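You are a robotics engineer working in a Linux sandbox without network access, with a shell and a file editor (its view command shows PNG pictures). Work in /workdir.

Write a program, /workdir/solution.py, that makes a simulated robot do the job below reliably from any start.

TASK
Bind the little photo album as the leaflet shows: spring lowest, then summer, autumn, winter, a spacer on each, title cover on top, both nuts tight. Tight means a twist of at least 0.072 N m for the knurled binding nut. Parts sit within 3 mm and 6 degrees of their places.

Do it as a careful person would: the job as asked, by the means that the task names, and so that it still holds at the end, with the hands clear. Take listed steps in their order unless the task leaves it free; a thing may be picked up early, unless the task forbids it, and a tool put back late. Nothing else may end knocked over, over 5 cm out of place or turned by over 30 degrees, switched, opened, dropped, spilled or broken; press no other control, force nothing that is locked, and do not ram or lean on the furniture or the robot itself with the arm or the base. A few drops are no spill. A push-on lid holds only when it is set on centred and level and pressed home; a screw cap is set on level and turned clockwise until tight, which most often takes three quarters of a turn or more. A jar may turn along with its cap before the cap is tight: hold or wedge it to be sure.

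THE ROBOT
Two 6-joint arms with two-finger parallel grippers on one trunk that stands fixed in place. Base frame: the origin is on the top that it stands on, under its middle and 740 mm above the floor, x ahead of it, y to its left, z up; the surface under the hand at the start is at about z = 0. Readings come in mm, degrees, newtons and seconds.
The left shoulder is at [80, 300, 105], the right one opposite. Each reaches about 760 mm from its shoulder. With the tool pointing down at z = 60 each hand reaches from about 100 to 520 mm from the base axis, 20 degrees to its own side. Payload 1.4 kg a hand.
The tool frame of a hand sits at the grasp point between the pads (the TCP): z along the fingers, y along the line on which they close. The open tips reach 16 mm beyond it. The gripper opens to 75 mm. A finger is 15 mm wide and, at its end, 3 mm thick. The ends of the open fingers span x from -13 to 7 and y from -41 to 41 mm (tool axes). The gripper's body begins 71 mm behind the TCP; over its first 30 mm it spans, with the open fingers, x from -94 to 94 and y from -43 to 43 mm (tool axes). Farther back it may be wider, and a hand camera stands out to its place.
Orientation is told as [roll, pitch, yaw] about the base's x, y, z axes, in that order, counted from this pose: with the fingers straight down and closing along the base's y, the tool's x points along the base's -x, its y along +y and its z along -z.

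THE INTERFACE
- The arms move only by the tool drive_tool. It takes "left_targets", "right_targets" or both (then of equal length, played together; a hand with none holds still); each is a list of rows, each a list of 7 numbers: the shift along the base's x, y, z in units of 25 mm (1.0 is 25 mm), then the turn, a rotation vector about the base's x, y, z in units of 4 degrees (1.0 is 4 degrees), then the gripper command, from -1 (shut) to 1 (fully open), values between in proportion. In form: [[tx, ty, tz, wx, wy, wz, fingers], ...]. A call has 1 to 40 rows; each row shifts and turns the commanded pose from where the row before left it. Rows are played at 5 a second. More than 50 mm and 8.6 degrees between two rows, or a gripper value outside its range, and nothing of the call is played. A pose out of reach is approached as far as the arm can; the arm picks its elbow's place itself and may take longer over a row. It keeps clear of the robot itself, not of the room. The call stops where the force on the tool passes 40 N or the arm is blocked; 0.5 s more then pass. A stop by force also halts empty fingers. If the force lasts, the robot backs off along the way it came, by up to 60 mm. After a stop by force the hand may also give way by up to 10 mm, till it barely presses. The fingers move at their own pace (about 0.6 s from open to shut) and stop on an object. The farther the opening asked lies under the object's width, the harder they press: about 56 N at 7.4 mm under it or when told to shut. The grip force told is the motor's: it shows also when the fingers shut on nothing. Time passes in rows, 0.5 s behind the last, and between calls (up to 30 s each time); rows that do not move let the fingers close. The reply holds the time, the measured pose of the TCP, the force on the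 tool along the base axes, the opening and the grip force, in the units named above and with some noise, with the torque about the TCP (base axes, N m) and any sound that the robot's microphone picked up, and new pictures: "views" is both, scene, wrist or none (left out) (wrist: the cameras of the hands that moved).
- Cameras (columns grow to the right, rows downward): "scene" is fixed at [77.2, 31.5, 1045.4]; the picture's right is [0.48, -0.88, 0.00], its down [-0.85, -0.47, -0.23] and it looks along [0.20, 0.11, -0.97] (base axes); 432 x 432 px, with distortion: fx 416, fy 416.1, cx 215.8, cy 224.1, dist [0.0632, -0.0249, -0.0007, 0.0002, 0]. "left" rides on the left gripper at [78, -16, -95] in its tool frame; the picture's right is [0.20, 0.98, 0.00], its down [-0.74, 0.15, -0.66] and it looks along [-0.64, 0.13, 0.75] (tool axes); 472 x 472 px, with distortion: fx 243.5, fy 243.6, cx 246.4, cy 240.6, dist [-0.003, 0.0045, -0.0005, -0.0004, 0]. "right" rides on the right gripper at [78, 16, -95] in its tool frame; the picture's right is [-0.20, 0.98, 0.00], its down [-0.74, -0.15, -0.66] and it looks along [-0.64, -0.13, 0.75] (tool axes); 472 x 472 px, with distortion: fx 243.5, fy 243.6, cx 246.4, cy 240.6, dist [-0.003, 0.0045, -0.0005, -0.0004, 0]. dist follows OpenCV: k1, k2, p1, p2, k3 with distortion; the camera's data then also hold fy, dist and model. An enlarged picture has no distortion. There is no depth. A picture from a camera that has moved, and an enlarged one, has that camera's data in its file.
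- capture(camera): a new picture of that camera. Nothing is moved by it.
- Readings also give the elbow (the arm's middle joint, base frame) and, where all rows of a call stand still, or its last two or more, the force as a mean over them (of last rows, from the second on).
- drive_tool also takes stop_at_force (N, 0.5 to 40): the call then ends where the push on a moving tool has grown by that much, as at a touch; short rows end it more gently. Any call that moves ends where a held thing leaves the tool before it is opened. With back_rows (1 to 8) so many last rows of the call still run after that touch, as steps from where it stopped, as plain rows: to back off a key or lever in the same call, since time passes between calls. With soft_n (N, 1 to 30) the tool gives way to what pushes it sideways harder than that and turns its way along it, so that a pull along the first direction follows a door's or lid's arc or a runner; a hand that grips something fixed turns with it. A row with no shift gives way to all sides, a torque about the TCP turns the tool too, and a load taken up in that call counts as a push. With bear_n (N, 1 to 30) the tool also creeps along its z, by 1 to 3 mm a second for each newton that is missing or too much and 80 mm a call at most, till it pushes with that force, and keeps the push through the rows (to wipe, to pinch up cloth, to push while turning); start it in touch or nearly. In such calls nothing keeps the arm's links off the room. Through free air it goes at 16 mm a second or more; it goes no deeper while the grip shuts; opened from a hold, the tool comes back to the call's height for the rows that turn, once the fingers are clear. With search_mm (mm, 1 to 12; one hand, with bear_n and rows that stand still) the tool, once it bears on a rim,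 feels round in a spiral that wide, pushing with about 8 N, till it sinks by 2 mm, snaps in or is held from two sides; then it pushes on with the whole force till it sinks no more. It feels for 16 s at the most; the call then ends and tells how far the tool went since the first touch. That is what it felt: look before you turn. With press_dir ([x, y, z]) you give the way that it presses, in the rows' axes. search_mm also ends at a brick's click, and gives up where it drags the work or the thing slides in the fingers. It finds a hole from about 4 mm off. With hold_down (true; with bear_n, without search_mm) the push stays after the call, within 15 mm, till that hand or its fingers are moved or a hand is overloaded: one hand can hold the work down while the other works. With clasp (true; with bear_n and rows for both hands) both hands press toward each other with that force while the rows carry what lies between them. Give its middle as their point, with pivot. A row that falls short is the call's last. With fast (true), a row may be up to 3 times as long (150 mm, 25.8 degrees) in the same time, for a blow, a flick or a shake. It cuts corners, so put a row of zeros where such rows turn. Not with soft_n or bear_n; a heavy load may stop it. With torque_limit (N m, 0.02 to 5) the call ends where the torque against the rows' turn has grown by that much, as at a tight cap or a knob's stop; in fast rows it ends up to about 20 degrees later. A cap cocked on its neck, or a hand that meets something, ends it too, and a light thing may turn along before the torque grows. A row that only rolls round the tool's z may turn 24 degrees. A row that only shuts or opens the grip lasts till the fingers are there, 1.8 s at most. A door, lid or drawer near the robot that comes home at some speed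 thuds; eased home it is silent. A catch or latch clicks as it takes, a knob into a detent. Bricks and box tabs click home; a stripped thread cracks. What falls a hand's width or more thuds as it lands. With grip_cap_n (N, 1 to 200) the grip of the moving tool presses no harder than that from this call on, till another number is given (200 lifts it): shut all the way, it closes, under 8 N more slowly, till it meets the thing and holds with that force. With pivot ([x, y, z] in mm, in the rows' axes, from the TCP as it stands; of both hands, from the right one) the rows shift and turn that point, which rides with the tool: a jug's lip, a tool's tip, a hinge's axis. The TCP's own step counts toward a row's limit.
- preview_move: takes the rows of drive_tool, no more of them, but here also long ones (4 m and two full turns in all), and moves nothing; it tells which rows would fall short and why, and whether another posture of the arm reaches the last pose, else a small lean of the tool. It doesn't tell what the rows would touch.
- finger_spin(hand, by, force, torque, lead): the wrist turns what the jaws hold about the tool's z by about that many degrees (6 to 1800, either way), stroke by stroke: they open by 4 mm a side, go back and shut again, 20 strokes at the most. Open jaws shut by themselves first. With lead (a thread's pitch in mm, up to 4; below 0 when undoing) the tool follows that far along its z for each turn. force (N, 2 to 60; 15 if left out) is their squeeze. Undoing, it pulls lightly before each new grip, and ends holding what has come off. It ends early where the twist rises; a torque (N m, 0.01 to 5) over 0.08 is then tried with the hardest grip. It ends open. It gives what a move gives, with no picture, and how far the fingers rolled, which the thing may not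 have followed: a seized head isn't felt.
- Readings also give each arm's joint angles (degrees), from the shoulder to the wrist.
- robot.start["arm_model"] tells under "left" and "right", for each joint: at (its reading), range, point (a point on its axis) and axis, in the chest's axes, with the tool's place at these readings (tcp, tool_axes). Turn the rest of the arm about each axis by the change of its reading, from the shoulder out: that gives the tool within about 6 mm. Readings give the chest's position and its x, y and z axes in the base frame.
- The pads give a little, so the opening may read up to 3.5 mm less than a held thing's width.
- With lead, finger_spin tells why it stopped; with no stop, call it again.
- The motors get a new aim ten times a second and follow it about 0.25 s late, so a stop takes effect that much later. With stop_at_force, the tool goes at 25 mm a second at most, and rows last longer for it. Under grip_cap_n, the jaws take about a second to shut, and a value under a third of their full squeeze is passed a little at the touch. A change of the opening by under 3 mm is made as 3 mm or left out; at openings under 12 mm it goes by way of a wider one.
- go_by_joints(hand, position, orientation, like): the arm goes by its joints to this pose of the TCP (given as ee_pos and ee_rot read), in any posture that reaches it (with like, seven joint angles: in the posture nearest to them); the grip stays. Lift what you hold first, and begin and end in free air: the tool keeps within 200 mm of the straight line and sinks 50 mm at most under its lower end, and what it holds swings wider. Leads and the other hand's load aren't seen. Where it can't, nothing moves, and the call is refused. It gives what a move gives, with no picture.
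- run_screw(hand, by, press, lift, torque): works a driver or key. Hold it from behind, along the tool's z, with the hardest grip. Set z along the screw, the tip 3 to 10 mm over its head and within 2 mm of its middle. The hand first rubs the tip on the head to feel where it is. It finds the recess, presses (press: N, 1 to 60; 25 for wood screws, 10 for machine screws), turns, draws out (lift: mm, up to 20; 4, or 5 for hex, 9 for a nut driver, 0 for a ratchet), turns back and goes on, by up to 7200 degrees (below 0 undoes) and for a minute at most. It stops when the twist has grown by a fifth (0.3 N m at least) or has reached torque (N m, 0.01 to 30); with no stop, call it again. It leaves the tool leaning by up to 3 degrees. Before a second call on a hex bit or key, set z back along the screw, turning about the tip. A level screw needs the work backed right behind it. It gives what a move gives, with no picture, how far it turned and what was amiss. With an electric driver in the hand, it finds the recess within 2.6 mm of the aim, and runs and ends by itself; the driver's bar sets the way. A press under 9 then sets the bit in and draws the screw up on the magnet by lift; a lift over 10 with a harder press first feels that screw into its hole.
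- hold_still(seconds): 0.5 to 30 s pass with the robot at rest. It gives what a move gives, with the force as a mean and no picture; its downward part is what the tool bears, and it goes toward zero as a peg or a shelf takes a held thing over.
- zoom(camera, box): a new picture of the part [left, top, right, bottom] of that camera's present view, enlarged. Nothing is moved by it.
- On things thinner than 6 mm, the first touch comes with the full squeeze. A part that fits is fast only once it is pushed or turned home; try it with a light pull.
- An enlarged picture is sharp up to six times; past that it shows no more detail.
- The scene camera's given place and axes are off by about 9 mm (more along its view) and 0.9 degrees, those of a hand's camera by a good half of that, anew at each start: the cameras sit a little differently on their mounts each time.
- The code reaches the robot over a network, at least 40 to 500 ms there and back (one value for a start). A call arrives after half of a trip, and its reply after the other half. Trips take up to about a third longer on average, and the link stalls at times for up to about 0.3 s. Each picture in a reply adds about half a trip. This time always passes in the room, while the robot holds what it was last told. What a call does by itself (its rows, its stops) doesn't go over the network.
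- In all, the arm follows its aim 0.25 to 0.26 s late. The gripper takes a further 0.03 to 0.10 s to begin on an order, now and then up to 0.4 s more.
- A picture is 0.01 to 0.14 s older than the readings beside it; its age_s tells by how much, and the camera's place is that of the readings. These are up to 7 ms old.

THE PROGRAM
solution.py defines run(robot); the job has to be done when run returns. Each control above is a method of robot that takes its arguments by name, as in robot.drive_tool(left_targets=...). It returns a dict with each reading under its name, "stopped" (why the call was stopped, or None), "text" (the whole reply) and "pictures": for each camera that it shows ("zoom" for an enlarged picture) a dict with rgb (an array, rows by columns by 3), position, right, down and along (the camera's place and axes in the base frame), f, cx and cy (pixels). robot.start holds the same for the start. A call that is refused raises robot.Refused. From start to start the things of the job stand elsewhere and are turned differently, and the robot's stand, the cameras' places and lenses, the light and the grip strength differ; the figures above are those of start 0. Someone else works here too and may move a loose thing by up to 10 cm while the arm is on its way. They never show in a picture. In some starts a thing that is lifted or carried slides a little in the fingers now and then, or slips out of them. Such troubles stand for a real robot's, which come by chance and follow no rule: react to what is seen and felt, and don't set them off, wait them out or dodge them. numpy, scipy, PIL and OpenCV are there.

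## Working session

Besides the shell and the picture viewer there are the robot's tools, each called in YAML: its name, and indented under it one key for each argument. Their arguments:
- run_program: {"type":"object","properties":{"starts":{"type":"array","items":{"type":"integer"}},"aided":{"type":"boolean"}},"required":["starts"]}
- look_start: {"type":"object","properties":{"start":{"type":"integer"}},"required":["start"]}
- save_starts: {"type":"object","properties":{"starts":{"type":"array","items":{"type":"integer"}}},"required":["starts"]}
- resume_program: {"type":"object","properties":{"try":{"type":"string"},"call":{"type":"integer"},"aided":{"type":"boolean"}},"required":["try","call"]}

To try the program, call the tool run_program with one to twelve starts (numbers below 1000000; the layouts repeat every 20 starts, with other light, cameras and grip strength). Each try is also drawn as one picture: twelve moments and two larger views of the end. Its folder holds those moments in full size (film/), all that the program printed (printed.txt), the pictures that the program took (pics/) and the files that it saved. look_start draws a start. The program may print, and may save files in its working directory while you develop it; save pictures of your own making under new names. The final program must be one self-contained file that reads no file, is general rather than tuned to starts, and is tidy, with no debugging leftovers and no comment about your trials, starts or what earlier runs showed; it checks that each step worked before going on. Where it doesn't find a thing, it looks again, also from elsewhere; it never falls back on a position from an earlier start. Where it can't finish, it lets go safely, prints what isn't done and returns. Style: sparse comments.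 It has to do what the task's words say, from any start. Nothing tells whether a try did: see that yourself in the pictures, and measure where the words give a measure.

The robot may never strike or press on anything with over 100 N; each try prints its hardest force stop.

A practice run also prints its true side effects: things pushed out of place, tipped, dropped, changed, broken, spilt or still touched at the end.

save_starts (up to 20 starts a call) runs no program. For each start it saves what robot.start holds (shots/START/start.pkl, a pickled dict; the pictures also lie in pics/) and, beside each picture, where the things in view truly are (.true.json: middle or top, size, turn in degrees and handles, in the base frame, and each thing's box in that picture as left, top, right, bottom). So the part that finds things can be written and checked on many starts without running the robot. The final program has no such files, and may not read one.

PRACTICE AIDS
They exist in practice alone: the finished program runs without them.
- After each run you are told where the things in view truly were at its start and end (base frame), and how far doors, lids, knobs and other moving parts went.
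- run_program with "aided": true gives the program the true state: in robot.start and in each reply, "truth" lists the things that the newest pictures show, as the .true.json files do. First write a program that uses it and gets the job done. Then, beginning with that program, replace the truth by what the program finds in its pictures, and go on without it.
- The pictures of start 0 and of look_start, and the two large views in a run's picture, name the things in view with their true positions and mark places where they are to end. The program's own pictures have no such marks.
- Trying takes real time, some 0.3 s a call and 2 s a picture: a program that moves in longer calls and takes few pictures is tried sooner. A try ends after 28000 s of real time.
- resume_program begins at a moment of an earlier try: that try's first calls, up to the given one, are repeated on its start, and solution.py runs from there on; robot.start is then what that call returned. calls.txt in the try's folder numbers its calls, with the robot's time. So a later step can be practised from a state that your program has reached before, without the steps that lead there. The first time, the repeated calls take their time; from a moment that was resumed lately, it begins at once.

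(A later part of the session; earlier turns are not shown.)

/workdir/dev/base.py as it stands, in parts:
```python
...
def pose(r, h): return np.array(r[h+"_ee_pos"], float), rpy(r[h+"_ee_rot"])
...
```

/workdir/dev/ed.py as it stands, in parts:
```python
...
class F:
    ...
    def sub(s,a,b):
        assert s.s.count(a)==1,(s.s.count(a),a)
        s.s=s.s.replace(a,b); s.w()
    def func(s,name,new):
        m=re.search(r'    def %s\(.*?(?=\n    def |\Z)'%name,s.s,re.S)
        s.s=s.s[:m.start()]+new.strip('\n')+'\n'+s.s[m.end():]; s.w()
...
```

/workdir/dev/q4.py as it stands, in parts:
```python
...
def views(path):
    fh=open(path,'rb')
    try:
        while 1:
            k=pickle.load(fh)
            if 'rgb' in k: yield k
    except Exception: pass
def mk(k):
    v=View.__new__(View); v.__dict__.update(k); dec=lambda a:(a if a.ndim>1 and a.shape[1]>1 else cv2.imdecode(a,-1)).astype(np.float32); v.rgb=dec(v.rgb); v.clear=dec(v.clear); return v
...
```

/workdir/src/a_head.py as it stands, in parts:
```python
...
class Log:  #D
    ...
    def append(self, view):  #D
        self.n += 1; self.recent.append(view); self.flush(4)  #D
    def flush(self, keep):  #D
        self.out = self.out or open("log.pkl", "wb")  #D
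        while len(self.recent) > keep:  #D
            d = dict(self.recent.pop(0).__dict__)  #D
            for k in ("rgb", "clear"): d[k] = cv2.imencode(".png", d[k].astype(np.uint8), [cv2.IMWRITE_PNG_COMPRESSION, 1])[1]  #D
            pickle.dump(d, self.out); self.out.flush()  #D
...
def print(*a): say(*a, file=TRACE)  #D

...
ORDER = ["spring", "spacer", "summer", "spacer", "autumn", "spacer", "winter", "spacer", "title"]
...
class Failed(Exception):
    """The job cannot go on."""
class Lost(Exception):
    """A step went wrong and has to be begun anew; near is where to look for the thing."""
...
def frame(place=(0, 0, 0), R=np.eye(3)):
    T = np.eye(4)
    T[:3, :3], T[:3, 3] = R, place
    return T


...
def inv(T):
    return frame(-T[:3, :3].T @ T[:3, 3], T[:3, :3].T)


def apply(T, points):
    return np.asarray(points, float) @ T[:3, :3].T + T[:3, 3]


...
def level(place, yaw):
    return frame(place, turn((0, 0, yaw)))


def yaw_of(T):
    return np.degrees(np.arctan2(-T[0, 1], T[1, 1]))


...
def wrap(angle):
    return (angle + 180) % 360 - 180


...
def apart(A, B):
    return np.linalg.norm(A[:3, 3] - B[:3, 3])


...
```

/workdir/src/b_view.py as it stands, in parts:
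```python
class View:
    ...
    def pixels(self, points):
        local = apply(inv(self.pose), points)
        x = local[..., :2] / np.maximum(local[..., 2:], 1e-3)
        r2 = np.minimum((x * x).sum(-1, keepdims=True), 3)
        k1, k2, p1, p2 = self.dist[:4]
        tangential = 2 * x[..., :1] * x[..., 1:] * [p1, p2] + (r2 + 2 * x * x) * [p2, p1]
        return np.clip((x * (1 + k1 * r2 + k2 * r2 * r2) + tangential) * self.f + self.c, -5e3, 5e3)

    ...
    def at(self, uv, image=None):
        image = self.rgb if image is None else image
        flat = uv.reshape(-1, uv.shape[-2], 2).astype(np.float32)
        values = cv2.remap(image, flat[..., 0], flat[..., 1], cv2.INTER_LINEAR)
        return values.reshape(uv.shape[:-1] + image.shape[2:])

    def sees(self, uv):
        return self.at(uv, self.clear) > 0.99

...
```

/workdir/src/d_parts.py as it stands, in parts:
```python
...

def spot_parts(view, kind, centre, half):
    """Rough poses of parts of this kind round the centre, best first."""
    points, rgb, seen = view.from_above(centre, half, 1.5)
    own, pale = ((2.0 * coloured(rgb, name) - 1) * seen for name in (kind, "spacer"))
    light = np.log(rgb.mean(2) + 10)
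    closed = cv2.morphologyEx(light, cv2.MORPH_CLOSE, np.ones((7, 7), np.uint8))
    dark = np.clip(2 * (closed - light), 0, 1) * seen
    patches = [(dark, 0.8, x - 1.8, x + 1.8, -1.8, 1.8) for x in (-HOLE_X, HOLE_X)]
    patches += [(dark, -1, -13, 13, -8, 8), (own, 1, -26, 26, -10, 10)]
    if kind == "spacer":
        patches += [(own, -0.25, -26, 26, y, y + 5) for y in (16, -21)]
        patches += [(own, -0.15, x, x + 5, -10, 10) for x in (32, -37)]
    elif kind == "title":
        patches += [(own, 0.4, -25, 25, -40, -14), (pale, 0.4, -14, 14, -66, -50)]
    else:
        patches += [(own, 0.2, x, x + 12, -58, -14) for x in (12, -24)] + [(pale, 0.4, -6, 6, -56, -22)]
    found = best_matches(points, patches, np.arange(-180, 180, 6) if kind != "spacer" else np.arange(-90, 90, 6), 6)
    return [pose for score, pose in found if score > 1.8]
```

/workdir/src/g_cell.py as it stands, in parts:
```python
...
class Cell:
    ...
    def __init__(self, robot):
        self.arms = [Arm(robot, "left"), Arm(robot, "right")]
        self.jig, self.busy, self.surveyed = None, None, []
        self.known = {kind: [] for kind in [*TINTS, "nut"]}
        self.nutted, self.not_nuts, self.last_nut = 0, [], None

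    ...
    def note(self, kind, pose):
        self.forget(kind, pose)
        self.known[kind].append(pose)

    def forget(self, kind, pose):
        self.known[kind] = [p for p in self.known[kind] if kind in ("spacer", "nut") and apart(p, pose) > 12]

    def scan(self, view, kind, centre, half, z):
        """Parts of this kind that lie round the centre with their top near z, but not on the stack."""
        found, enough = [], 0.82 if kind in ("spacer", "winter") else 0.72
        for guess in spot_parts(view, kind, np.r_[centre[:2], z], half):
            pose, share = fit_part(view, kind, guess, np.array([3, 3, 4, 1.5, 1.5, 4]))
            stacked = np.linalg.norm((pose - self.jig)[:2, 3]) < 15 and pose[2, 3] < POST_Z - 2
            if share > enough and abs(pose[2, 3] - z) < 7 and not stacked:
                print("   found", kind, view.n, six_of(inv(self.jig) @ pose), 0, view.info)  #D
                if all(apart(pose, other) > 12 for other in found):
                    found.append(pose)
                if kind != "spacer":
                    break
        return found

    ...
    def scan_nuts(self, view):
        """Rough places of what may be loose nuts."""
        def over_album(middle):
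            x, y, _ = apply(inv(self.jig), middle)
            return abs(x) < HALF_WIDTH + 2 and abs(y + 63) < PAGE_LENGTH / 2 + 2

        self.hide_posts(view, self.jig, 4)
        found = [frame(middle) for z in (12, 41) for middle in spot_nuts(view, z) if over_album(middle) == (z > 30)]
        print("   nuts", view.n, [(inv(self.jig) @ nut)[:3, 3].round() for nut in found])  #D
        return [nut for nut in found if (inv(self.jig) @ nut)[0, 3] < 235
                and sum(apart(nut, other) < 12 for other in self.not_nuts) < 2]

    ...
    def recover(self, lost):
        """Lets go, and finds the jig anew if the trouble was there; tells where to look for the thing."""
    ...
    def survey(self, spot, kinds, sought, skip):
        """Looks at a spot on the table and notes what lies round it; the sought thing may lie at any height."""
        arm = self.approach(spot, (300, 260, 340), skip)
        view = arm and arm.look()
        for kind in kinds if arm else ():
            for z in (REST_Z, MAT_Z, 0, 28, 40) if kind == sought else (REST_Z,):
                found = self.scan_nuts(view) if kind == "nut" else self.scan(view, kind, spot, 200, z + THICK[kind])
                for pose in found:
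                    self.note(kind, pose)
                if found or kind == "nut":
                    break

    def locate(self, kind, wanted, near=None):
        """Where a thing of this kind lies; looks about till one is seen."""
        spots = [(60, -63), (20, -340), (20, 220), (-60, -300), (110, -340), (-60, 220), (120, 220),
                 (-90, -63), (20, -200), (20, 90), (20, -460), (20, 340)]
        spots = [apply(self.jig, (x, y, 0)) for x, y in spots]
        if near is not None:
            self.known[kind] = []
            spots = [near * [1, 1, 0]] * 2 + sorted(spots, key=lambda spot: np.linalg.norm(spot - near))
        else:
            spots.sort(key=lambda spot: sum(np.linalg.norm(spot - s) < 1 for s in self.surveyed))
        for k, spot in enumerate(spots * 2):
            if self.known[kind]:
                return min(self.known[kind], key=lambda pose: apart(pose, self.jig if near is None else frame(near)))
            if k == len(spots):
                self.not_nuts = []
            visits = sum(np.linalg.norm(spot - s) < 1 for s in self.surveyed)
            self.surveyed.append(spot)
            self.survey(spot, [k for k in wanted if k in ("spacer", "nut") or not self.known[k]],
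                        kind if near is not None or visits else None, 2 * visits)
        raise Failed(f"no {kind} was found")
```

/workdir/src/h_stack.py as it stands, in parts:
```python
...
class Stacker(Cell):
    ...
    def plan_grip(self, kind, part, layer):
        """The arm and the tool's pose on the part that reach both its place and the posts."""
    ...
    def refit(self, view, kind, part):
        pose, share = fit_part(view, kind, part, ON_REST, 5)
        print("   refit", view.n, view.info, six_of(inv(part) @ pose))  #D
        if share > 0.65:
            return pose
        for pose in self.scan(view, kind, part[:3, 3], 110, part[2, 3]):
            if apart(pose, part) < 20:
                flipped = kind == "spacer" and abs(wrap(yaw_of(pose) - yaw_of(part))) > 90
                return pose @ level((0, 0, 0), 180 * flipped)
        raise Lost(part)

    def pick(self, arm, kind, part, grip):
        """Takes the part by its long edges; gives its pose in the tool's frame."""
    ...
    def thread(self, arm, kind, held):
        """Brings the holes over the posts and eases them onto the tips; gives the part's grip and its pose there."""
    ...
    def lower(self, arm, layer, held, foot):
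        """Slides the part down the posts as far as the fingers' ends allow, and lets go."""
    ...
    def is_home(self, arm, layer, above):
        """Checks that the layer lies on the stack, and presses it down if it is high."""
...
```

View /workdir/dev/m1.png

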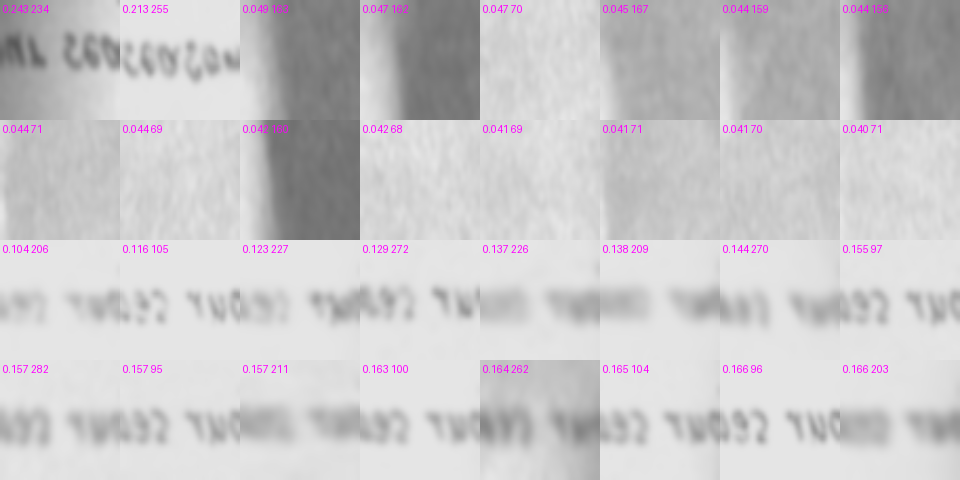

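```bash
cd /workdir/dev; sed -i 's/not_nuts/misses/g' ../src/*.py; cat > e.py <<'E'
from ed import F
f=F('d_parts.py')
f.sub('''def spot_parts(''','''def is_label(view, kind, pose):
    """Whether what fits as a spacer has writing between its holes, as the cover's label has."""
    x, y = np.meshgrid(np.linspace(-14, 14, 57), np.linspace(-9, 9, 37))
    uv = view.pixels(apply(pose, np.stack([x, y, 0 * x], -1)))
    light = cv2.GaussianBlur(np.log(view.at(uv).mean(2) + 10), (0, 0), 1)
    dark = cv2.morphologyEx(light, cv2.MORPH_BLACKHAT, np.ones((13, 13), np.uint8)) * view.sees(uv)
    return kind == "spacer" and np.percentile(dark[8:-8, 6:-6], 85) > 0.075


def spot_parts(''')
f=F('g_cell.py')
f.sub('''and abs(pose[2, 3] - z) < 7 and not stacked:''','''and abs(pose[2, 3] - z) < 7 and not stacked and not is_label(view, kind, pose):''')
f.sub('''        return [nut for nut in found if (inv(self.jig) @ nut)[0, 3] < 235
                and sum(apart(nut, other) < 12 for other in self.misses) < 2]''','''        return [nut for nut in found if (inv(self.jig) @ nut)[0, 3] < 235]''')
f.sub('''                for pose in found:
                    self.note(kind, pose)''','''                for pose in found:
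                    if sum(apart(pose, miss) < 12 for miss in self.misses) < 2:
                        self.note(kind, pose)''')
f.sub('''"""Where a thing of this kind lies; looks about till one is seen."""''','''"""Looks about till a thing of this kind is seen. The first round passes over what was missed twice."""''')
f=F('h_stack.py')
f.sub('''        if share > 0.65:
            return pose''','''        if share > 0.65 and not is_label(view, kind, pose):
            return pose''')
f.func('stack','''    def take_part(self, layer, near):
        """Finds the layer's part and picks it up; gives the arm and the part's pose in the tool's frame."""
        kind = ORDER[layer]
        part = self.locate(kind, set(ORDER[layer:]), near)
        self.forget(kind, part)
        if kind == "spacer" and abs(wrap(yaw_of(part) - yaw_of(self.jig))) > 90:
            part = part @ level((0, 0, 0), 180)
        try:
            arm, grip = self.plan_grip(kind, part, layer)
            return arm, self.pick(arm, kind, part, grip)
        except Lost:
            self.misses.append(part)
            raise

    def stack(self, layer):
        kind, near, arm = ORDER[layer], None, None
        for _ in range(9):
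            try:
                if arm and self.is_home(arm, layer, False):
                    return
                arm, held = self.take_part(layer, near)
                self.lower(arm, layer, *self.thread(arm, kind, held))
                if self.is_home(arm, layer, True):
                    return
                raise Lost(self.jig)
            except Lost as lost:
                print("LOST", kind, lost.near)  #D
                near = self.recover(lost)
        raise Failed(f"the {kind} could not be put on")
''')
f=F('a_head.py')
f.sub('d[k].astype(np.uint8), [cv2','d[k].clip(0, 255).astype(np.uint8), [cv2')
E
python3 e.py; cd ..; ./build.sh final; python3 dev/lint.py | grep -v "unused methods \[\]"; ./build.sh dev; cd dev; cat > q14.py <<'E'
from q4 import *
n=0;bad=[]
for run in sorted(glob.glob('../runs/04[17]_start*'))[::2]:
    for k in views(run+'/log.pkl'):
        cs=[c for c in k.get('calls',[]) if c[0]=='spacer' and c[-1][1]>0.65 and c[4] and c[-1][0][2,3]<27]
        if cs:
            v=mk(k)
            for c in cs:
                n+=1
                if is_label(v,'spacer',c[-1][0]): bad.append((run[8:],k['n'],round(c[-1][1],2),c[-1][0][:2,3].round()))
print(n,bad)
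E
python3 q14.py
```

```text
unused top ['run']
attrs set, never read set()
misfit unused set() undefined {'self'}
over_album unused set() undefined {'self'}
room unused set() undefined {'self', 'post'}
long [] lines 1725
222 [('041_start62', 53, 0.83, array([229.,  84.])), ('041_start62', 53, 0.66, array([297., -83.])), ('041_start69', 54, 0.75, array([249.,  24.])), ('041_start82', 53, 0.76, array([235.,  66.])), ('047_start100', 55, 0.76, array([285., 378.])), ('047_start103', 55, 0.71, array([277.,  81.])), ('047_start114', 53, 0.78, array([200.,  47.])), ('047_start116', 51, 0.75, array([229., 112.])), ('047_start116', 51, 0.77, array([224., 101.])), ('047_start118', 54, 0.78, array([270., 140.]))]
```

run_program:
  starts: [214,323,325,334,335,336,343,345,348,354,362,374]

```text
start 214: the program ran to its end; ended at 1493 s after 770 calls; force stops 0; side effects: none; picture: runs/053_start214/film.png
truly, at the start (base frame, mm): green album page middle [342.0, -415.0, 20.0], turned -90.0 degrees; spacer strip middle [417.0, -83.0, 19.0], turned -90.0 degrees; yellow album page middle [381.0, 133.0, 20.0], turned -72.0 degrees; spacer strip middle [417.0, -141.0, 19.0], turned -90.0 degrees; orange album page middle [429.0, -415.0, 20.0], turned -90.0 degrees; spacer strip middle [417.0, -199.0, 19.0], turned -90.0 degrees; blue album page middle [299.0, 106.0, 20.0], turned -72.0 degrees; spacer strip middle [417.0, -257.0, 19.0], turned -90.0 degrees; title cover middle [216.0, 78.0, 19.0], turned -72.0 degrees; knurled binding nut middle [466.0, -508.0, 6.0], turned -36.0 degrees; knurled binding nut middle [309.0, -512.0, 7.0], turned -2.0 degrees; blue craft board middle [299.0, 106.0, 9.0], turned -72.0 degrees; blue craft board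 middle [342.0, -415.0, 9.0], turned -90.0 degrees; blue craft board middle [342.0, -170.0, 9.0], turned -90.0 degrees; back cover middle [302.0, -170.0, 26.0], turned -90.0 degrees; leaflet middle [607.0, -170.0, 133.0], turned -90.0 degrees
truly, at the end (base frame, mm): green album page middle [301.0, -170.0, 14.0], turned -90.0 degrees; spacer strip middle [302.0, -107.0, 15.0], turned -90.0 degrees; yellow album page middle [301.0, -169.0, 19.0], turned -90.0 degrees; spacer strip middle [301.0, -106.0, 20.0], turned -90.0 degrees; orange album page middle [301.0, -169.0, 24.0], turned -90.0 degrees; spacer strip middle [302.0, -106.0, 25.0], turned -90.0 degrees; blue album page middle [301.0, -169.0, 29.0], turned -90.0 degrees; spacer strip middle [301.0, -106.0, 30.0], turned -90.0 degrees; title cover middle [301.0, -169.0, 33.0], turned -90.0 degrees; knurled binding nut middle [283.0, -106.0, 41.0], turned 130.0 degrees; knurled binding nut middle [321.0, -106.0, 41.0], turned -46.0 degrees; blue craft board middle [299.0, 106.0, 9.0], turned -72.0 degrees; blue craft board middle [342.0, -415.0, 9.0], turned -90.0 degrees; back cover middle [302.0, -169.0, 26.0], turned -90.0 degrees; blue craft board middle [342.0, -169.0, 9.0], turned -90.0 degrees
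The album is bound and both nuts are tight.

start 323: the program ran to its end; ended at 2003 s after 842 calls; force stops 0; side effects: none; picture: runs/053_start323/film.png
truly, at the start (base frame, mm): green album page middle [342.0, -415.0, 20.0], turned -90.0 degrees; spacer strip middle [417.0, -83.0, 19.0], turned -90.0 degrees; yellow album page middle [447.0, 130.0, 20.0], turned -80.0 degrees; spacer strip middle [417.0, -141.0, 19.0], turned -90.0 degrees; orange album page middle [429.0, -415.0, 20.0], turned -90.0 degrees; spacer strip middle [417.0, -199.0, 19.0], turned -90.0 degrees; blue album page middle [361.0, 115.0, 20.0], turned -80.0 degrees; spacer strip middle [417.0, -257.0, 19.0], turned -90.0 degrees; title cover middle [275.0, 100.0, 19.0], turned -80.0 degrees; knurled binding nut middle [279.0, -500.0, 15.0], turned 120.0 degrees; knurled binding nut middle [207.0, -506.0, 6.0], turned 92.0 degrees; blue craft board middle [361.0, 115.0, 9.0], turned -80.0 degrees; blue craft board middle [342.0, -415.0, 9.0], turned -90.0 degrees; blue craft board middle [342.0, -170.0, 9.0], turned -90.0 degrees; back cover middle [302.0, -170.0, 26.0], turned -90.0 degrees; leaflet middle [607.0, -170.0, 133.0], turned -90.0 degrees
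truly, at the end (base frame, mm): green album page middle [302.0, -169.0, 14.0], turned -90.0 degrees; spacer strip middle [302.0, -106.0, 15.0], turned -90.0 degrees; yellow album page middle [302.0, -169.0, 19.0], turned -90.0 degrees; spacer strip middle [302.0, -106.0, 20.0], turned -90.0 degrees; orange album page middle [302.0, -169.0, 24.0], turned -90.0 degrees; spacer strip middle [301.0, -106.0, 25.0], turned -90.0 degrees; blue album page middle [302.0, -169.0, 29.0], turned -90.0 degrees; spacer strip middle [301.0, -106.0, 30.0], turned -90.0 degrees; title cover middle [302.0, -169.0, 33.0], turned -90.0 degrees; knurled binding nut middle [321.0, -106.0, 41.0], turned -88.0 degrees; knurled binding nut middle [283.0, -106.0, 41.0], turned 179.0 degrees; blue craft board middle [342.0, -415.0, 9.0], turned -90.0 degrees; blue craft board middle [360.0, 115.0, 9.0], turned -80.0 degrees; back cover middle [302.0, -169.0, 26.0], turned -90.0 degrees; blue craft board middle [342.0, -169.0, 9.0], turned -90.0 degrees
The album is bound and both nuts are tight.

start 325: the program ran to its end; ended at 1662 s after 861 calls; force stops 0; side effects: none; picture: runs/053_start325/film.png
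truly, at the start (base frame, mm): green album page middle [342.0, -344.0, 20.0], turned -90.0 degrees; spacer strip middle [417.0, -12.0, 19.0], turned -90.0 degrees; yellow album page middle [450.0, 185.0, 20.0], turned -93.0 degrees; spacer strip middle [417.0, -70.0, 19.0], turned -90.0 degrees; orange album page middle [429.0, -344.0, 20.0], turned -90.0 degrees; spacer strip middle [417.0, -128.0, 19.0], turned -90.0 degrees; blue album page middle [363.0, 190.0, 20.0], turned -93.0 degrees; spacer strip middle [417.0, -186.0, 19.0], turned -90.0 degrees; title cover middle [277.0, 195.0, 19.0], turned -93.0 degrees; knurled binding nut middle [245.0, -438.0, 6.0], turned 2.0 degrees; knurled binding nut middle [209.0, -393.0, 6.0], turned 87.0 degrees; blue craft board middle [363.0, 190.0, 9.0], turned -93.0 degrees; blue craft board middle [342.0, -344.0, 9.0], turned -90.0 degrees; blue craft board middle [342.0, -99.0, 9.0], turned -90.0 degrees; back cover middle [302.0, -99.0, 26.0], turned -90.0 degrees; leaflet middle [607.0, -99.0, 133.0], turned -90.0 degrees
truly, at the end (base frame, mm): green album page middle [303.0, -98.0, 14.0], turned -90.0 degrees; spacer strip middle [302.0, -35.0, 15.0], turned -90.0 degrees; yellow album page middle [302.0, -98.0, 19.0], turned -90.0 degrees; spacer strip middle [302.0, -35.0, 20.0], turned -90.0 degrees; orange album page middle [302.0, -98.0, 24.0], turned -90.0 degrees; spacer strip middle [302.0, -35.0, 25.0], turned -90.0 degrees; blue album page middle [302.0, -97.0, 29.0], turned -90.0 degrees; spacer strip middle [302.0, -34.0, 30.0], turned -89.0 degrees; title cover middle [302.0, -97.0, 33.0], turned -90.0 degrees; knurled binding nut middle [283.0, -35.0, 41.0], turned -77.0 degrees; knurled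 binding nut middle [321.0, -35.0, 41.0], turned -166.0 degrees; blue craft board middle [342.0, -344.0, 9.0], turned -90.0 degrees; blue craft board middle [363.0, 190.0, 9.0], turned -93.0 degrees; back cover middle [302.0, -98.0, 26.0], turned -90.0 degrees; blue craft board middle [342.0, -98.0, 9.0], turned -90.0 degrees
The album is bound and both nuts are tight.

start 334: the program ran to its end; ended at 1655 s after 760 calls; force stops 0; side effects: none; picture: runs/053_start334/film.png
truly, at the start (base frame, mm): green album page middle [342.0, -415.0, 20.0], turned -90.0 degrees; spacer strip middle [417.0, -83.0, 19.0], turned -90.0 degrees; yellow album page middle [381.0, 133.0, 20.0], turned -72.0 degrees; spacer strip middle [417.0, -141.0, 19.0], turned -90.0 degrees; orange album page middle [429.0, -415.0, 20.0], turned -90.0 degrees; spacer strip middle [417.0, -199.0, 19.0], turned -90.0 degrees; blue album page middle [299.0, 106.0, 20.0], turned -72.0 degrees; spacer strip middle [417.0, -257.0, 19.0], turned -90.0 degrees; title cover middle [216.0, 78.0, 19.0], turned -72.0 degrees; knurled binding nut middle [466.0, -508.0, 6.0], turned -36.0 degrees; knurled binding nut middle [309.0, -512.0, 7.0], turned -2.0 degrees; blue craft board middle [299.0, 106.0, 9.0], turned -72.0 degrees; blue craft board middle [342.0, -415.0, 9.0], turned -90.0 degrees; blue craft board middle [342.0, -170.0, 9.0], turned -90.0 degrees; back cover middle [302.0, -170.0, 26.0], turned -90.0 degrees; leaflet middle [607.0, -170.0, 133.0], turned -90.0 degrees
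truly, at the end (base frame, mm): green album page middle [302.0, -169.0, 14.0], turned -91.0 degrees; spacer strip middle [303.0, -106.0, 15.0], turned -91.0 degrees; yellow album page middle [303.0, -168.0, 19.0], turned -90.0 degrees; spacer strip middle [302.0, -105.0, 20.0], turned -90.0 degrees; orange album page middle [303.0, -168.0, 24.0], turned -90.0 degrees; spacer strip middle [302.0, -105.0, 25.0], turned -90.0 degrees; blue album page middle [303.0, -168.0, 29.0], turned -90.0 degrees; spacer strip middle [302.0, -105.0, 30.0], turned -90.0 degrees; title cover middle [302.0, -168.0, 33.0], turned -90.0 degrees; knurled binding nut middle [284.0, -105.0, 41.0], turned 92.0 degrees; knurled binding nut middle [322.0, -106.0, 41.0], turned -43.0 degrees; blue craft board middle [299.0, 106.0, 9.0], turned -72.0 degrees; blue craft board middle [341.0, -415.0, 9.0], turned -90.0 degrees; back cover middle [303.0, -169.0, 26.0], turned -90.0 degrees; blue craft board middle [342.0, -169.0, 9.0], turned -90.0 degrees
The album is bound and both nuts are tight.

start 335: the program ran to its end; ended at 1270 s after 714 calls; force stops 0; side effects: none; picture: runs/053_start335/film.png
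truly, at the start (base frame, mm): green album page middle [306.0, -406.0, 20.0], turned -95.0 degrees; spacer strip middle [417.0, -83.0, 19.0], turned -90.0 degrees; yellow album page middle [403.0, 79.0, 20.0], turned -90.0 degrees; spacer strip middle [417.0, -141.0, 19.0], turned -90.0 degrees; orange album page middle [392.0, -413.0, 20.0], turned -95.0 degrees; spacer strip middle [417.0, -199.0, 19.0], turned -90.0 degrees; blue album page middle [316.0, 79.0, 20.0], turned -90.0 degrees; spacer strip middle [417.0, -257.0, 19.0], turned -90.0 degrees; title cover middle [229.0, 79.0, 19.0], turned -90.0 degrees; knurled binding nut middle [211.0, -347.0, 15.0], turned -116.0 degrees; knurled binding nut middle [258.0, -501.0, 6.0], turned -61.0 degrees; blue craft board middle [342.0, -170.0, 9.0], turned -90.0 degrees; blue craft board middle [306.0, -406.0, 9.0], turned -95.0 degrees; back cover middle [302.0, -170.0, 26.0], turned -90.0 degrees; blue craft board middle [316.0, 79.0, 9.0], turned -90.0 degrees; leaflet middle [607.0, -170.0, 133.0], turned -90.0 degrees
truly, at the end (base frame, mm): green album page middle [304.0, -169.0, 14.0], turned -89.0 degrees; spacer strip middle [303.0, -106.0, 15.0], turned -89.0 degrees; yellow album page middle [303.0, -169.0, 19.0], turned -89.0 degrees; spacer strip middle [303.0, -106.0, 20.0], turned -90.0 degrees; orange album page middle [303.0, -169.0, 24.0], turned -90.0 degrees; spacer strip middle [302.0, -106.0, 25.0], turned -90.0 degrees; blue album page middle [303.0, -169.0, 29.0], turned -90.0 degrees; spacer strip middle [302.0, -106.0, 30.0], turned -90.0 degrees; title cover middle [303.0, -169.0, 33.0], turned -90.0 degrees; knurled binding nut middle [322.0, -106.0, 41.0], turned 34.0 degrees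; knurled binding nut middle [284.0, -106.0, 41.0], turned 80.0 degrees; blue craft board middle [306.0, -406.0, 9.0], turned -95.0 degrees; blue craft board middle [316.0, 79.0, 9.0], turned -90.0 degrees; back cover middle [303.0, -169.0, 26.0], turned -90.0 degrees; blue craft board middle [342.0, -169.0, 9.0], turned -90.0 degrees
The album is bound and both nuts are tight.

start 336: the program ran to its end; ended at 1522 s after 733 calls; force stops 0; side effects: none; picture: runs/053_start336/film.png
truly, at the start (base frame, mm): green album page middle [342.0, -415.0, 20.0], turned -90.0 degrees; spacer strip middle [417.0, -83.0, 19.0], turned -90.0 degrees; yellow album page middle [403.0, 99.0, 20.0], turned -97.0 degrees; spacer strip middle [417.0, -141.0, 19.0], turned -90.0 degrees; orange album page middle [429.0, -415.0, 20.0], turned -90.0 degrees; spacer strip middle [417.0, -199.0, 19.0], turned -90.0 degrees; blue album page middle [317.0, 109.0, 20.0], turned -97.0 degrees; spacer strip middle [417.0, -257.0, 19.0], turned -90.0 degrees; title cover middle [231.0, 119.0, 19.0], turned -97.0 degrees; knurled binding nut middle [282.0, -509.0, 6.0], turned 2.0 degrees; knurled binding nut middle [233.0, -385.0, 15.0], turned -165.0 degrees; blue craft board middle [317.0, 109.0, 9.0], turned -97.0 degrees; blue craft board middle [342.0, -415.0, 9.0], turned -90.0 degrees; blue craft board middle [342.0, -170.0, 9.0], turned -90.0 degrees; back cover middle [302.0, -170.0, 26.0], turned -90.0 degrees; leaflet middle [607.0, -170.0, 133.0], turned -90.0 degrees
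truly, at the end (base frame, mm): green album page middle [303.0, -170.0, 14.0], turned -90.0 degrees; spacer strip middle [302.0, -107.0, 15.0], turned -90.0 degrees; yellow album page middle [302.0, -169.0, 19.0], turned -89.0 degrees; spacer strip middle [302.0, -107.0, 20.0], turned -90.0 degrees; orange album page middle [303.0, -170.0, 24.0], turned -90.0 degrees; spacer strip middle [301.0, -107.0, 25.0], turned -90.0 degrees; blue album page middle [302.0, -169.0, 29.0], turned -90.0 degrees; spacer strip middle [302.0, -106.0, 30.0], turned -90.0 degrees; title cover middle [302.0, -169.0, 33.0], turned -90.0 degrees; knurled binding nut middle [283.0, -107.0, 41.0], turned -85.0 degrees; knurled binding nut middle [321.0, -106.0, 41.0], turned -26.0 degrees; blue craft board middle [342.0, -415.0, 9.0], turned -90.0 degrees; blue craft board middle [317.0, 109.0, 9.0], turned -97.0 degrees; back cover middle [302.0, -170.0, 26.0], turned -90.0 degrees; blue craft board middle [342.0, -169.0, 9.0], turned -90.0 degrees
The album is bound and both nuts are tight.

start 343: the program ran to its end; ended at 1389 s after 694 calls; force stops 0; side effects: none; picture: runs/053_start343/film.png
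truly, at the start (base frame, mm): green album page middle [342.0, -415.0, 20.0], turned -90.0 degrees; spacer strip middle [417.0, -83.0, 19.0], turned -90.0 degrees; yellow album page middle [447.0, 130.0, 20.0], turned -80.0 degrees; spacer strip middle [417.0, -141.0, 19.0], turned -90.0 degrees; orange album page middle [429.0, -415.0, 20.0], turned -90.0 degrees; spacer strip middle [417.0, -199.0, 19.0], turned -90.0 degrees; blue album page middle [361.0, 115.0, 20.0], turned -80.0 degrees; spacer strip middle [417.0, -257.0, 19.0], turned -90.0 degrees; title cover middle [275.0, 100.0, 19.0], turned -80.0 degrees; knurled binding nut middle [279.0, -500.0, 15.0], turned 120.0 degrees; knurled binding nut middle [207.0, -506.0, 6.0], turned 92.0 degrees; blue craft board middle [361.0, 115.0, 9.0], turned -80.0 degrees; blue craft board middle [342.0, -415.0, 9.0], turned -90.0 degrees; blue craft board middle [342.0, -170.0, 9.0], turned -90.0 degrees; back cover middle [302.0, -170.0, 26.0], turned -90.0 degrees; leaflet middle [607.0, -170.0, 133.0], turned -90.0 degrees
truly, at the end (base frame, mm): green album page middle [303.0, -168.0, 14.0], turned -90.0 degrees; spacer strip middle [303.0, -105.0, 15.0], turned -90.0 degrees; yellow album page middle [303.0, -168.0, 19.0], turned -90.0 degrees; spacer strip middle [303.0, -106.0, 20.0], turned -90.0 degrees; orange album page middle [302.0, -169.0, 24.0], turned -91.0 degrees; spacer strip middle [303.0, -105.0, 25.0], turned -90.0 degrees; blue album page middle [302.0, -168.0, 29.0], turned -90.0 degrees; spacer strip middle [303.0, -105.0, 30.0], turned -91.0 degrees; title cover middle [302.0, -168.0, 33.0], turned -90.0 degrees; knurled binding nut middle [322.0, -105.0, 41.0], turned -82.0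 degrees; knurled binding nut middle [284.0, -105.0, 41.0], turned 137.0 degrees; blue craft board middle [342.0, -415.0, 9.0], turned -90.0 degrees; blue craft board middle [361.0, 115.0, 9.0], turned -80.0 degrees; back cover middle [303.0, -168.0, 26.0], turned -90.0 degrees; blue craft board middle [343.0, -169.0, 9.0], turned -90.0 degrees
The album is bound and both nuts are tight.

start 345: the program ran to its end; ended at 1946 s after 831 calls; force stops 0; side effects: none; picture: runs/053_start345/film.png
truly, at the start (base frame, mm): green album page middle [342.0, -344.0, 20.0], turned -90.0 degrees; spacer strip middle [417.0, -12.0, 19.0], turned -90.0 degrees; yellow album page middle [450.0, 185.0, 20.0], turned -93.0 degrees; spacer strip middle [417.0, -70.0, 19.0], turned -90.0 degrees; orange album page middle [429.0, -344.0, 20.0], turned -90.0 degrees; spacer strip middle [417.0, -128.0, 19.0], turned -90.0 degrees; blue album page middle [363.0, 190.0, 20.0], turned -93.0 degrees; spacer strip middle [417.0, -186.0, 19.0], turned -90.0 degrees; title cover middle [277.0, 195.0, 19.0], turned -93.0 degrees; knurled binding nut middle [209.0, -393.0, 6.0], turned 87.0 degrees; blue craft board middle [363.0, 190.0, 9.0], turned -93.0 degrees; blue craft board middle [342.0, -344.0, 9.0], turned -90.0 degrees; blue craft board middle [342.0, -99.0, 9.0], turned -90.0 degrees; back cover middle [302.0, -99.0, 26.0], turned -90.0 degrees; leaflet middle [607.0, -99.0, 133.0], turned -90.0 degrees
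truly, at the end (base frame, mm): green album page middle [303.0, -99.0, 14.0], turned -90.0 degrees; spacer strip middle [303.0, -36.0, 15.0], turned -90.0 degrees; yellow album page middle [302.0, -99.0, 19.0], turned -90.0 degrees; spacer strip middle [303.0, -36.0, 20.0], turned -90.0 degrees; orange album page middle [302.0, -99.0, 24.0], turned -90.0 degrees; spacer strip middle [303.0, -35.0, 25.0], turned -90.0 degrees; blue album page middle [303.0, -98.0, 29.0], turned -90.0 degrees; spacer strip middle [302.0, -35.0, 30.0], turned -90.0 degrees; title cover middle [302.0, -98.0, 33.0], turned -90.0 degrees; knurled binding nut middle [284.0, -35.0, 41.0], turned 19.0 degrees; knurled binding nut middle [322.0, -35.0, 41.0], turned -163.0 degrees; blue craft board middle [342.0, -344.0, 9.0], turned -90.0 degrees; blue craft board middle [363.0, 190.0, 9.0], turned -93.0 degrees; back cover middle [302.0, -98.0, 26.0], turned -90.0 degrees; blue craft board middle [342.0, -98.0, 9.0], turned -90.0 degrees
The album is bound and both nuts are tight.

start 348: the program ran to its end; ended at 1473 s after 758 calls; force stops 0; side effects: none; picture: runs/053_start348/film.png
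truly, at the start (base frame, mm): green album page middle [337.0, -60.0, 20.0], turned -91.0 degrees; spacer strip middle [417.0, 271.0, 19.0], turned -90.0 degrees; yellow album page middle [408.0, 463.0, 20.0], turned -90.0 degrees; spacer strip middle [417.0, 213.0, 19.0], turned -90.0 degrees; orange album page middle [424.0, -61.0, 20.0], turned -91.0 degrees; spacer strip middle [417.0, 155.0, 19.0], turned -90.0 degrees; blue album page middle [321.0, 464.0, 20.0], turned -90.0 degrees; spacer strip middle [417.0, 97.0, 19.0], turned -90.0 degrees; title cover middle [234.0, 464.0, 19.0], turned -90.0 degrees; knurled binding nut middle [277.0, -144.0, 15.0], turned -23.0 degrees; knurled binding nut middle [208.0, 12.0, 6.0], turned 87.0 degrees; blue craft board middle [337.0, -60.0, 9.0], turned -91.0 degrees; blue craft board middle [321.0, 464.0, 9.0], turned -90.0 degrees; blue craft board middle [342.0, 184.0, 9.0], turned -90.0 degrees; back cover middle [302.0, 184.0, 26.0], turned -90.0 degrees
truly, at the end (base frame, mm): orange album page middle [301.0, 184.0, 24.0], turned -91.0 degrees; title cover middle [302.0, 185.0, 33.0], turned -90.0 degrees; knurled binding nut middle [283.0, 247.0, 41.0], turned 177.0 degrees; knurled binding nut middle [321.0, 247.0, 41.0], turned 47.0 degrees; blue craft board middle [321.0, 464.0, 9.0], turned -90.0 degrees; blue craft board middle [337.0, -60.0, 9.0], turned -91.0 degrees; back cover middle [303.0, 184.0, 26.0], turned -90.0 degrees; blue craft board middle [343.0, 184.0, 9.0], turned -90.0 degrees
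What the left hand held has slipped out; looking for it.
The album is bound and both nuts are tight.

start 354: the program ran to its end; ended at 1420 s after 806 calls; force stops 0; side effects: none; picture: runs/053_start354/film.png
truly, at the start (base frame, mm): green album page middle [342.0, -415.0, 20.0], turned -90.0 degrees; spacer strip middle [417.0, -83.0, 19.0], turned -90.0 degrees; yellow album page middle [381.0, 133.0, 20.0], turned -72.0 degrees; spacer strip middle [417.0, -141.0, 19.0], turned -90.0 degrees; orange album page middle [429.0, -415.0, 20.0], turned -90.0 degrees; spacer strip middle [417.0, -199.0, 19.0], turned -90.0 degrees; blue album page middle [299.0, 106.0, 20.0], turned -72.0 degrees; spacer strip middle [417.0, -257.0, 19.0], turned -90.0 degrees; title cover middle [216.0, 78.0, 19.0], turned -72.0 degrees; knurled binding nut middle [466.0, -508.0, 6.0], turned -36.0 degrees; knurled binding nut middle [309.0, -512.0, 7.0], turned -2.0 degrees; blue craft board middle [299.0, 106.0, 9.0], turned -72.0 degrees; blue craft board middle [342.0, -415.0, 9.0], turned -90.0 degrees; blue craft board middle [342.0, -170.0, 9.0], turned -90.0 degrees; back cover middle [302.0, -170.0, 26.0], turned -90.0 degrees; leaflet middle [607.0, -170.0, 133.0], turned -90.0 degrees
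truly, at the end (base frame, mm): green album page middle [302.0, -169.0, 14.0], turned -90.0 degrees; spacer strip middle [302.0, -106.0, 15.0], turned -90.0 degrees; yellow album page middle [302.0, -168.0, 19.0], turned -90.0 degrees; spacer strip middle [301.0, -106.0, 20.0], turned -89.0 degrees; orange album page middle [302.0, -168.0, 24.0], turned -89.0 degrees; spacer strip middle [301.0, -106.0, 25.0], turned -90.0 degrees; blue album page middle [301.0, -168.0, 29.0], turned -90.0 degrees; spacer strip middle [301.0, -105.0, 30.0], turned -89.0 degrees; title cover middle [301.0, -168.0, 33.0], turned -90.0 degrees; knurled binding nut middle [283.0, -106.0, 41.0], turned 123.0 degrees; knurled binding nut middle [321.0, -105.0, 41.0], turned -86.0 degrees; blue craft board middle [299.0, 106.0, 9.0], turned -72.0 degrees; blue craft board middle [342.0, -415.0, 9.0], turned -90.0 degrees; back cover middle [302.0, -169.0, 26.0], turned -90.0 degrees; blue craft board middle [342.0, -169.0, 9.0], turned -90.0 degrees
The album is bound and both nuts are tight.

start 362: the program ran to its end; ended at 1593 s after 771 calls; force stops 0; side effects: none; picture: runs/053_start362/film.png
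truly, at the start (base frame, mm): green album page middle [341.0, -417.0, 20.0], turned -92.0 degrees; spacer strip middle [417.0, -83.0, 19.0], turned -90.0 degrees; yellow album page middle [411.0, 123.0, 20.0], turned -86.0 degrees; spacer strip middle [417.0, -141.0, 19.0], turned -90.0 degrees; orange album page middle [428.0, -421.0, 20.0], turned -92.0 degrees; spacer strip middle [417.0, -199.0, 19.0], turned -90.0 degrees; blue album page middle [324.0, 117.0, 20.0], turned -86.0 degrees; spacer strip middle [417.0, -257.0, 19.0], turned -90.0 degrees; title cover middle [238.0, 111.0, 19.0], turned -86.0 degrees; knurled binding nut middle [288.0, -513.0, 6.0], turned -5.0 degrees; knurled binding nut middle [257.0, -469.0, 15.0], turned -58.0 degrees; blue craft board middle [324.0, 117.0, 9.0], turned -86.0 degrees; blue craft board middle [341.0, -417.0, 9.0], turned -92.0 degrees; blue craft board middle [342.0, -170.0, 9.0], turned -90.0 degrees; back cover middle [302.0, -170.0, 26.0], turned -90.0 degrees; leaflet middle [607.0, -170.0, 133.0], turned -90.0 degrees
truly, at the end (base frame, mm): green album page middle [303.0, -169.0, 14.0], turned -90.0 degrees; spacer strip middle [302.0, -106.0, 15.0], turned -90.0 degrees; yellow album page middle [302.0, -169.0, 19.0], turned -90.0 degrees; spacer strip middle [302.0, -106.0, 20.0], turned -90.0 degrees; orange album page middle [302.0, -169.0, 24.0], turned -90.0 degrees; spacer strip middle [303.0, -106.0, 25.0], turned -90.0 degrees; blue album page middle [302.0, -169.0, 29.0], turned -90.0 degrees; spacer strip middle [302.0, -106.0, 30.0], turned -90.0 degrees; title cover middle [302.0, -168.0, 33.0], turned -90.0 degrees; knurled binding nut middle [284.0, -106.0, 41.0], turned -2.0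 degrees; knurled binding nut middle [322.0, -106.0, 41.0], turned 93.0 degrees; blue craft board middle [324.0, 117.0, 9.0], turned -86.0 degrees; blue craft board middle [342.0, -417.0, 9.0], turned -92.0 degrees; back cover middle [303.0, -169.0, 26.0], turned -90.0 degrees; blue craft board middle [342.0, -169.0, 9.0], turned -90.0 degrees
The album is bound and both nuts are tight.

start 374: the program ran to its end; ended at 1411 s after 782 calls; force stops 0; side effects: none; picture: runs/053_start374/film.png
truly, at the start (base frame, mm): green album page middle [342.0, -415.0, 20.0], turned -90.0 degrees; spacer strip middle [417.0, -83.0, 19.0], turned -90.0 degrees; yellow album page middle [381.0, 133.0, 20.0], turned -72.0 degrees; spacer strip middle [417.0, -141.0, 19.0], turned -90.0 degrees; orange album page middle [429.0, -415.0, 20.0], turned -90.0 degrees; spacer strip middle [417.0, -199.0, 19.0], turned -90.0 degrees; blue album page middle [299.0, 106.0, 20.0], turned -72.0 degrees; spacer strip middle [417.0, -257.0, 19.0], turned -90.0 degrees; title cover middle [216.0, 78.0, 19.0], turned -72.0 degrees; knurled binding nut middle [466.0, -508.0, 6.0], turned -36.0 degrees; knurled binding nut middle [309.0, -512.0, 7.0], turned -2.0 degrees; blue craft board middle [299.0, 106.0, 9.0], turned -72.0 degrees; blue craft board middle [342.0, -415.0, 9.0], turned -90.0 degrees; blue craft board middle [342.0, -170.0, 9.0], turned -90.0 degrees; back cover middle [302.0, -170.0, 26.0], turned -90.0 degrees; leaflet middle [607.0, -170.0, 133.0], turned -90.0 degrees
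truly, at the end (base frame, mm): green album page middle [303.0, -168.0, 14.0], turned -90.0 degrees; spacer strip middle [303.0, -106.0, 15.0], turned -90.0 degrees; yellow album page middle [302.0, -168.0, 19.0], turned -90.0 degrees; spacer strip middle [303.0, -106.0, 20.0], turned -90.0 degrees; orange album page middle [303.0, -169.0, 24.0], turned -89.0 degrees; spacer strip middle [303.0, -106.0, 25.0], turned -90.0 degrees; blue album page middle [302.0, -168.0, 29.0], turned -90.0 degrees; spacer strip middle [302.0, -106.0, 30.0], turned -90.0 degrees; title cover middle [302.0, -168.0, 33.0], turned -90.0 degrees; knurled binding nut middle [284.0, -106.0, 41.0], turned 150.0 degrees; knurled binding nut middle [322.0, -106.0, 41.0], turned 94.0 degrees; blue craft board middle [299.0, 106.0, 9.0], turned -72.0 degrees; blue craft board middle [344.0, -415.0, 9.0], turned -90.0 degrees; back cover middle [303.0, -169.0, 26.0], turned -90.0 degrees; blue craft board middle [342.0, -169.0, 9.0], turned -90.0 degrees
The album is bound and both nuts are tight.
```

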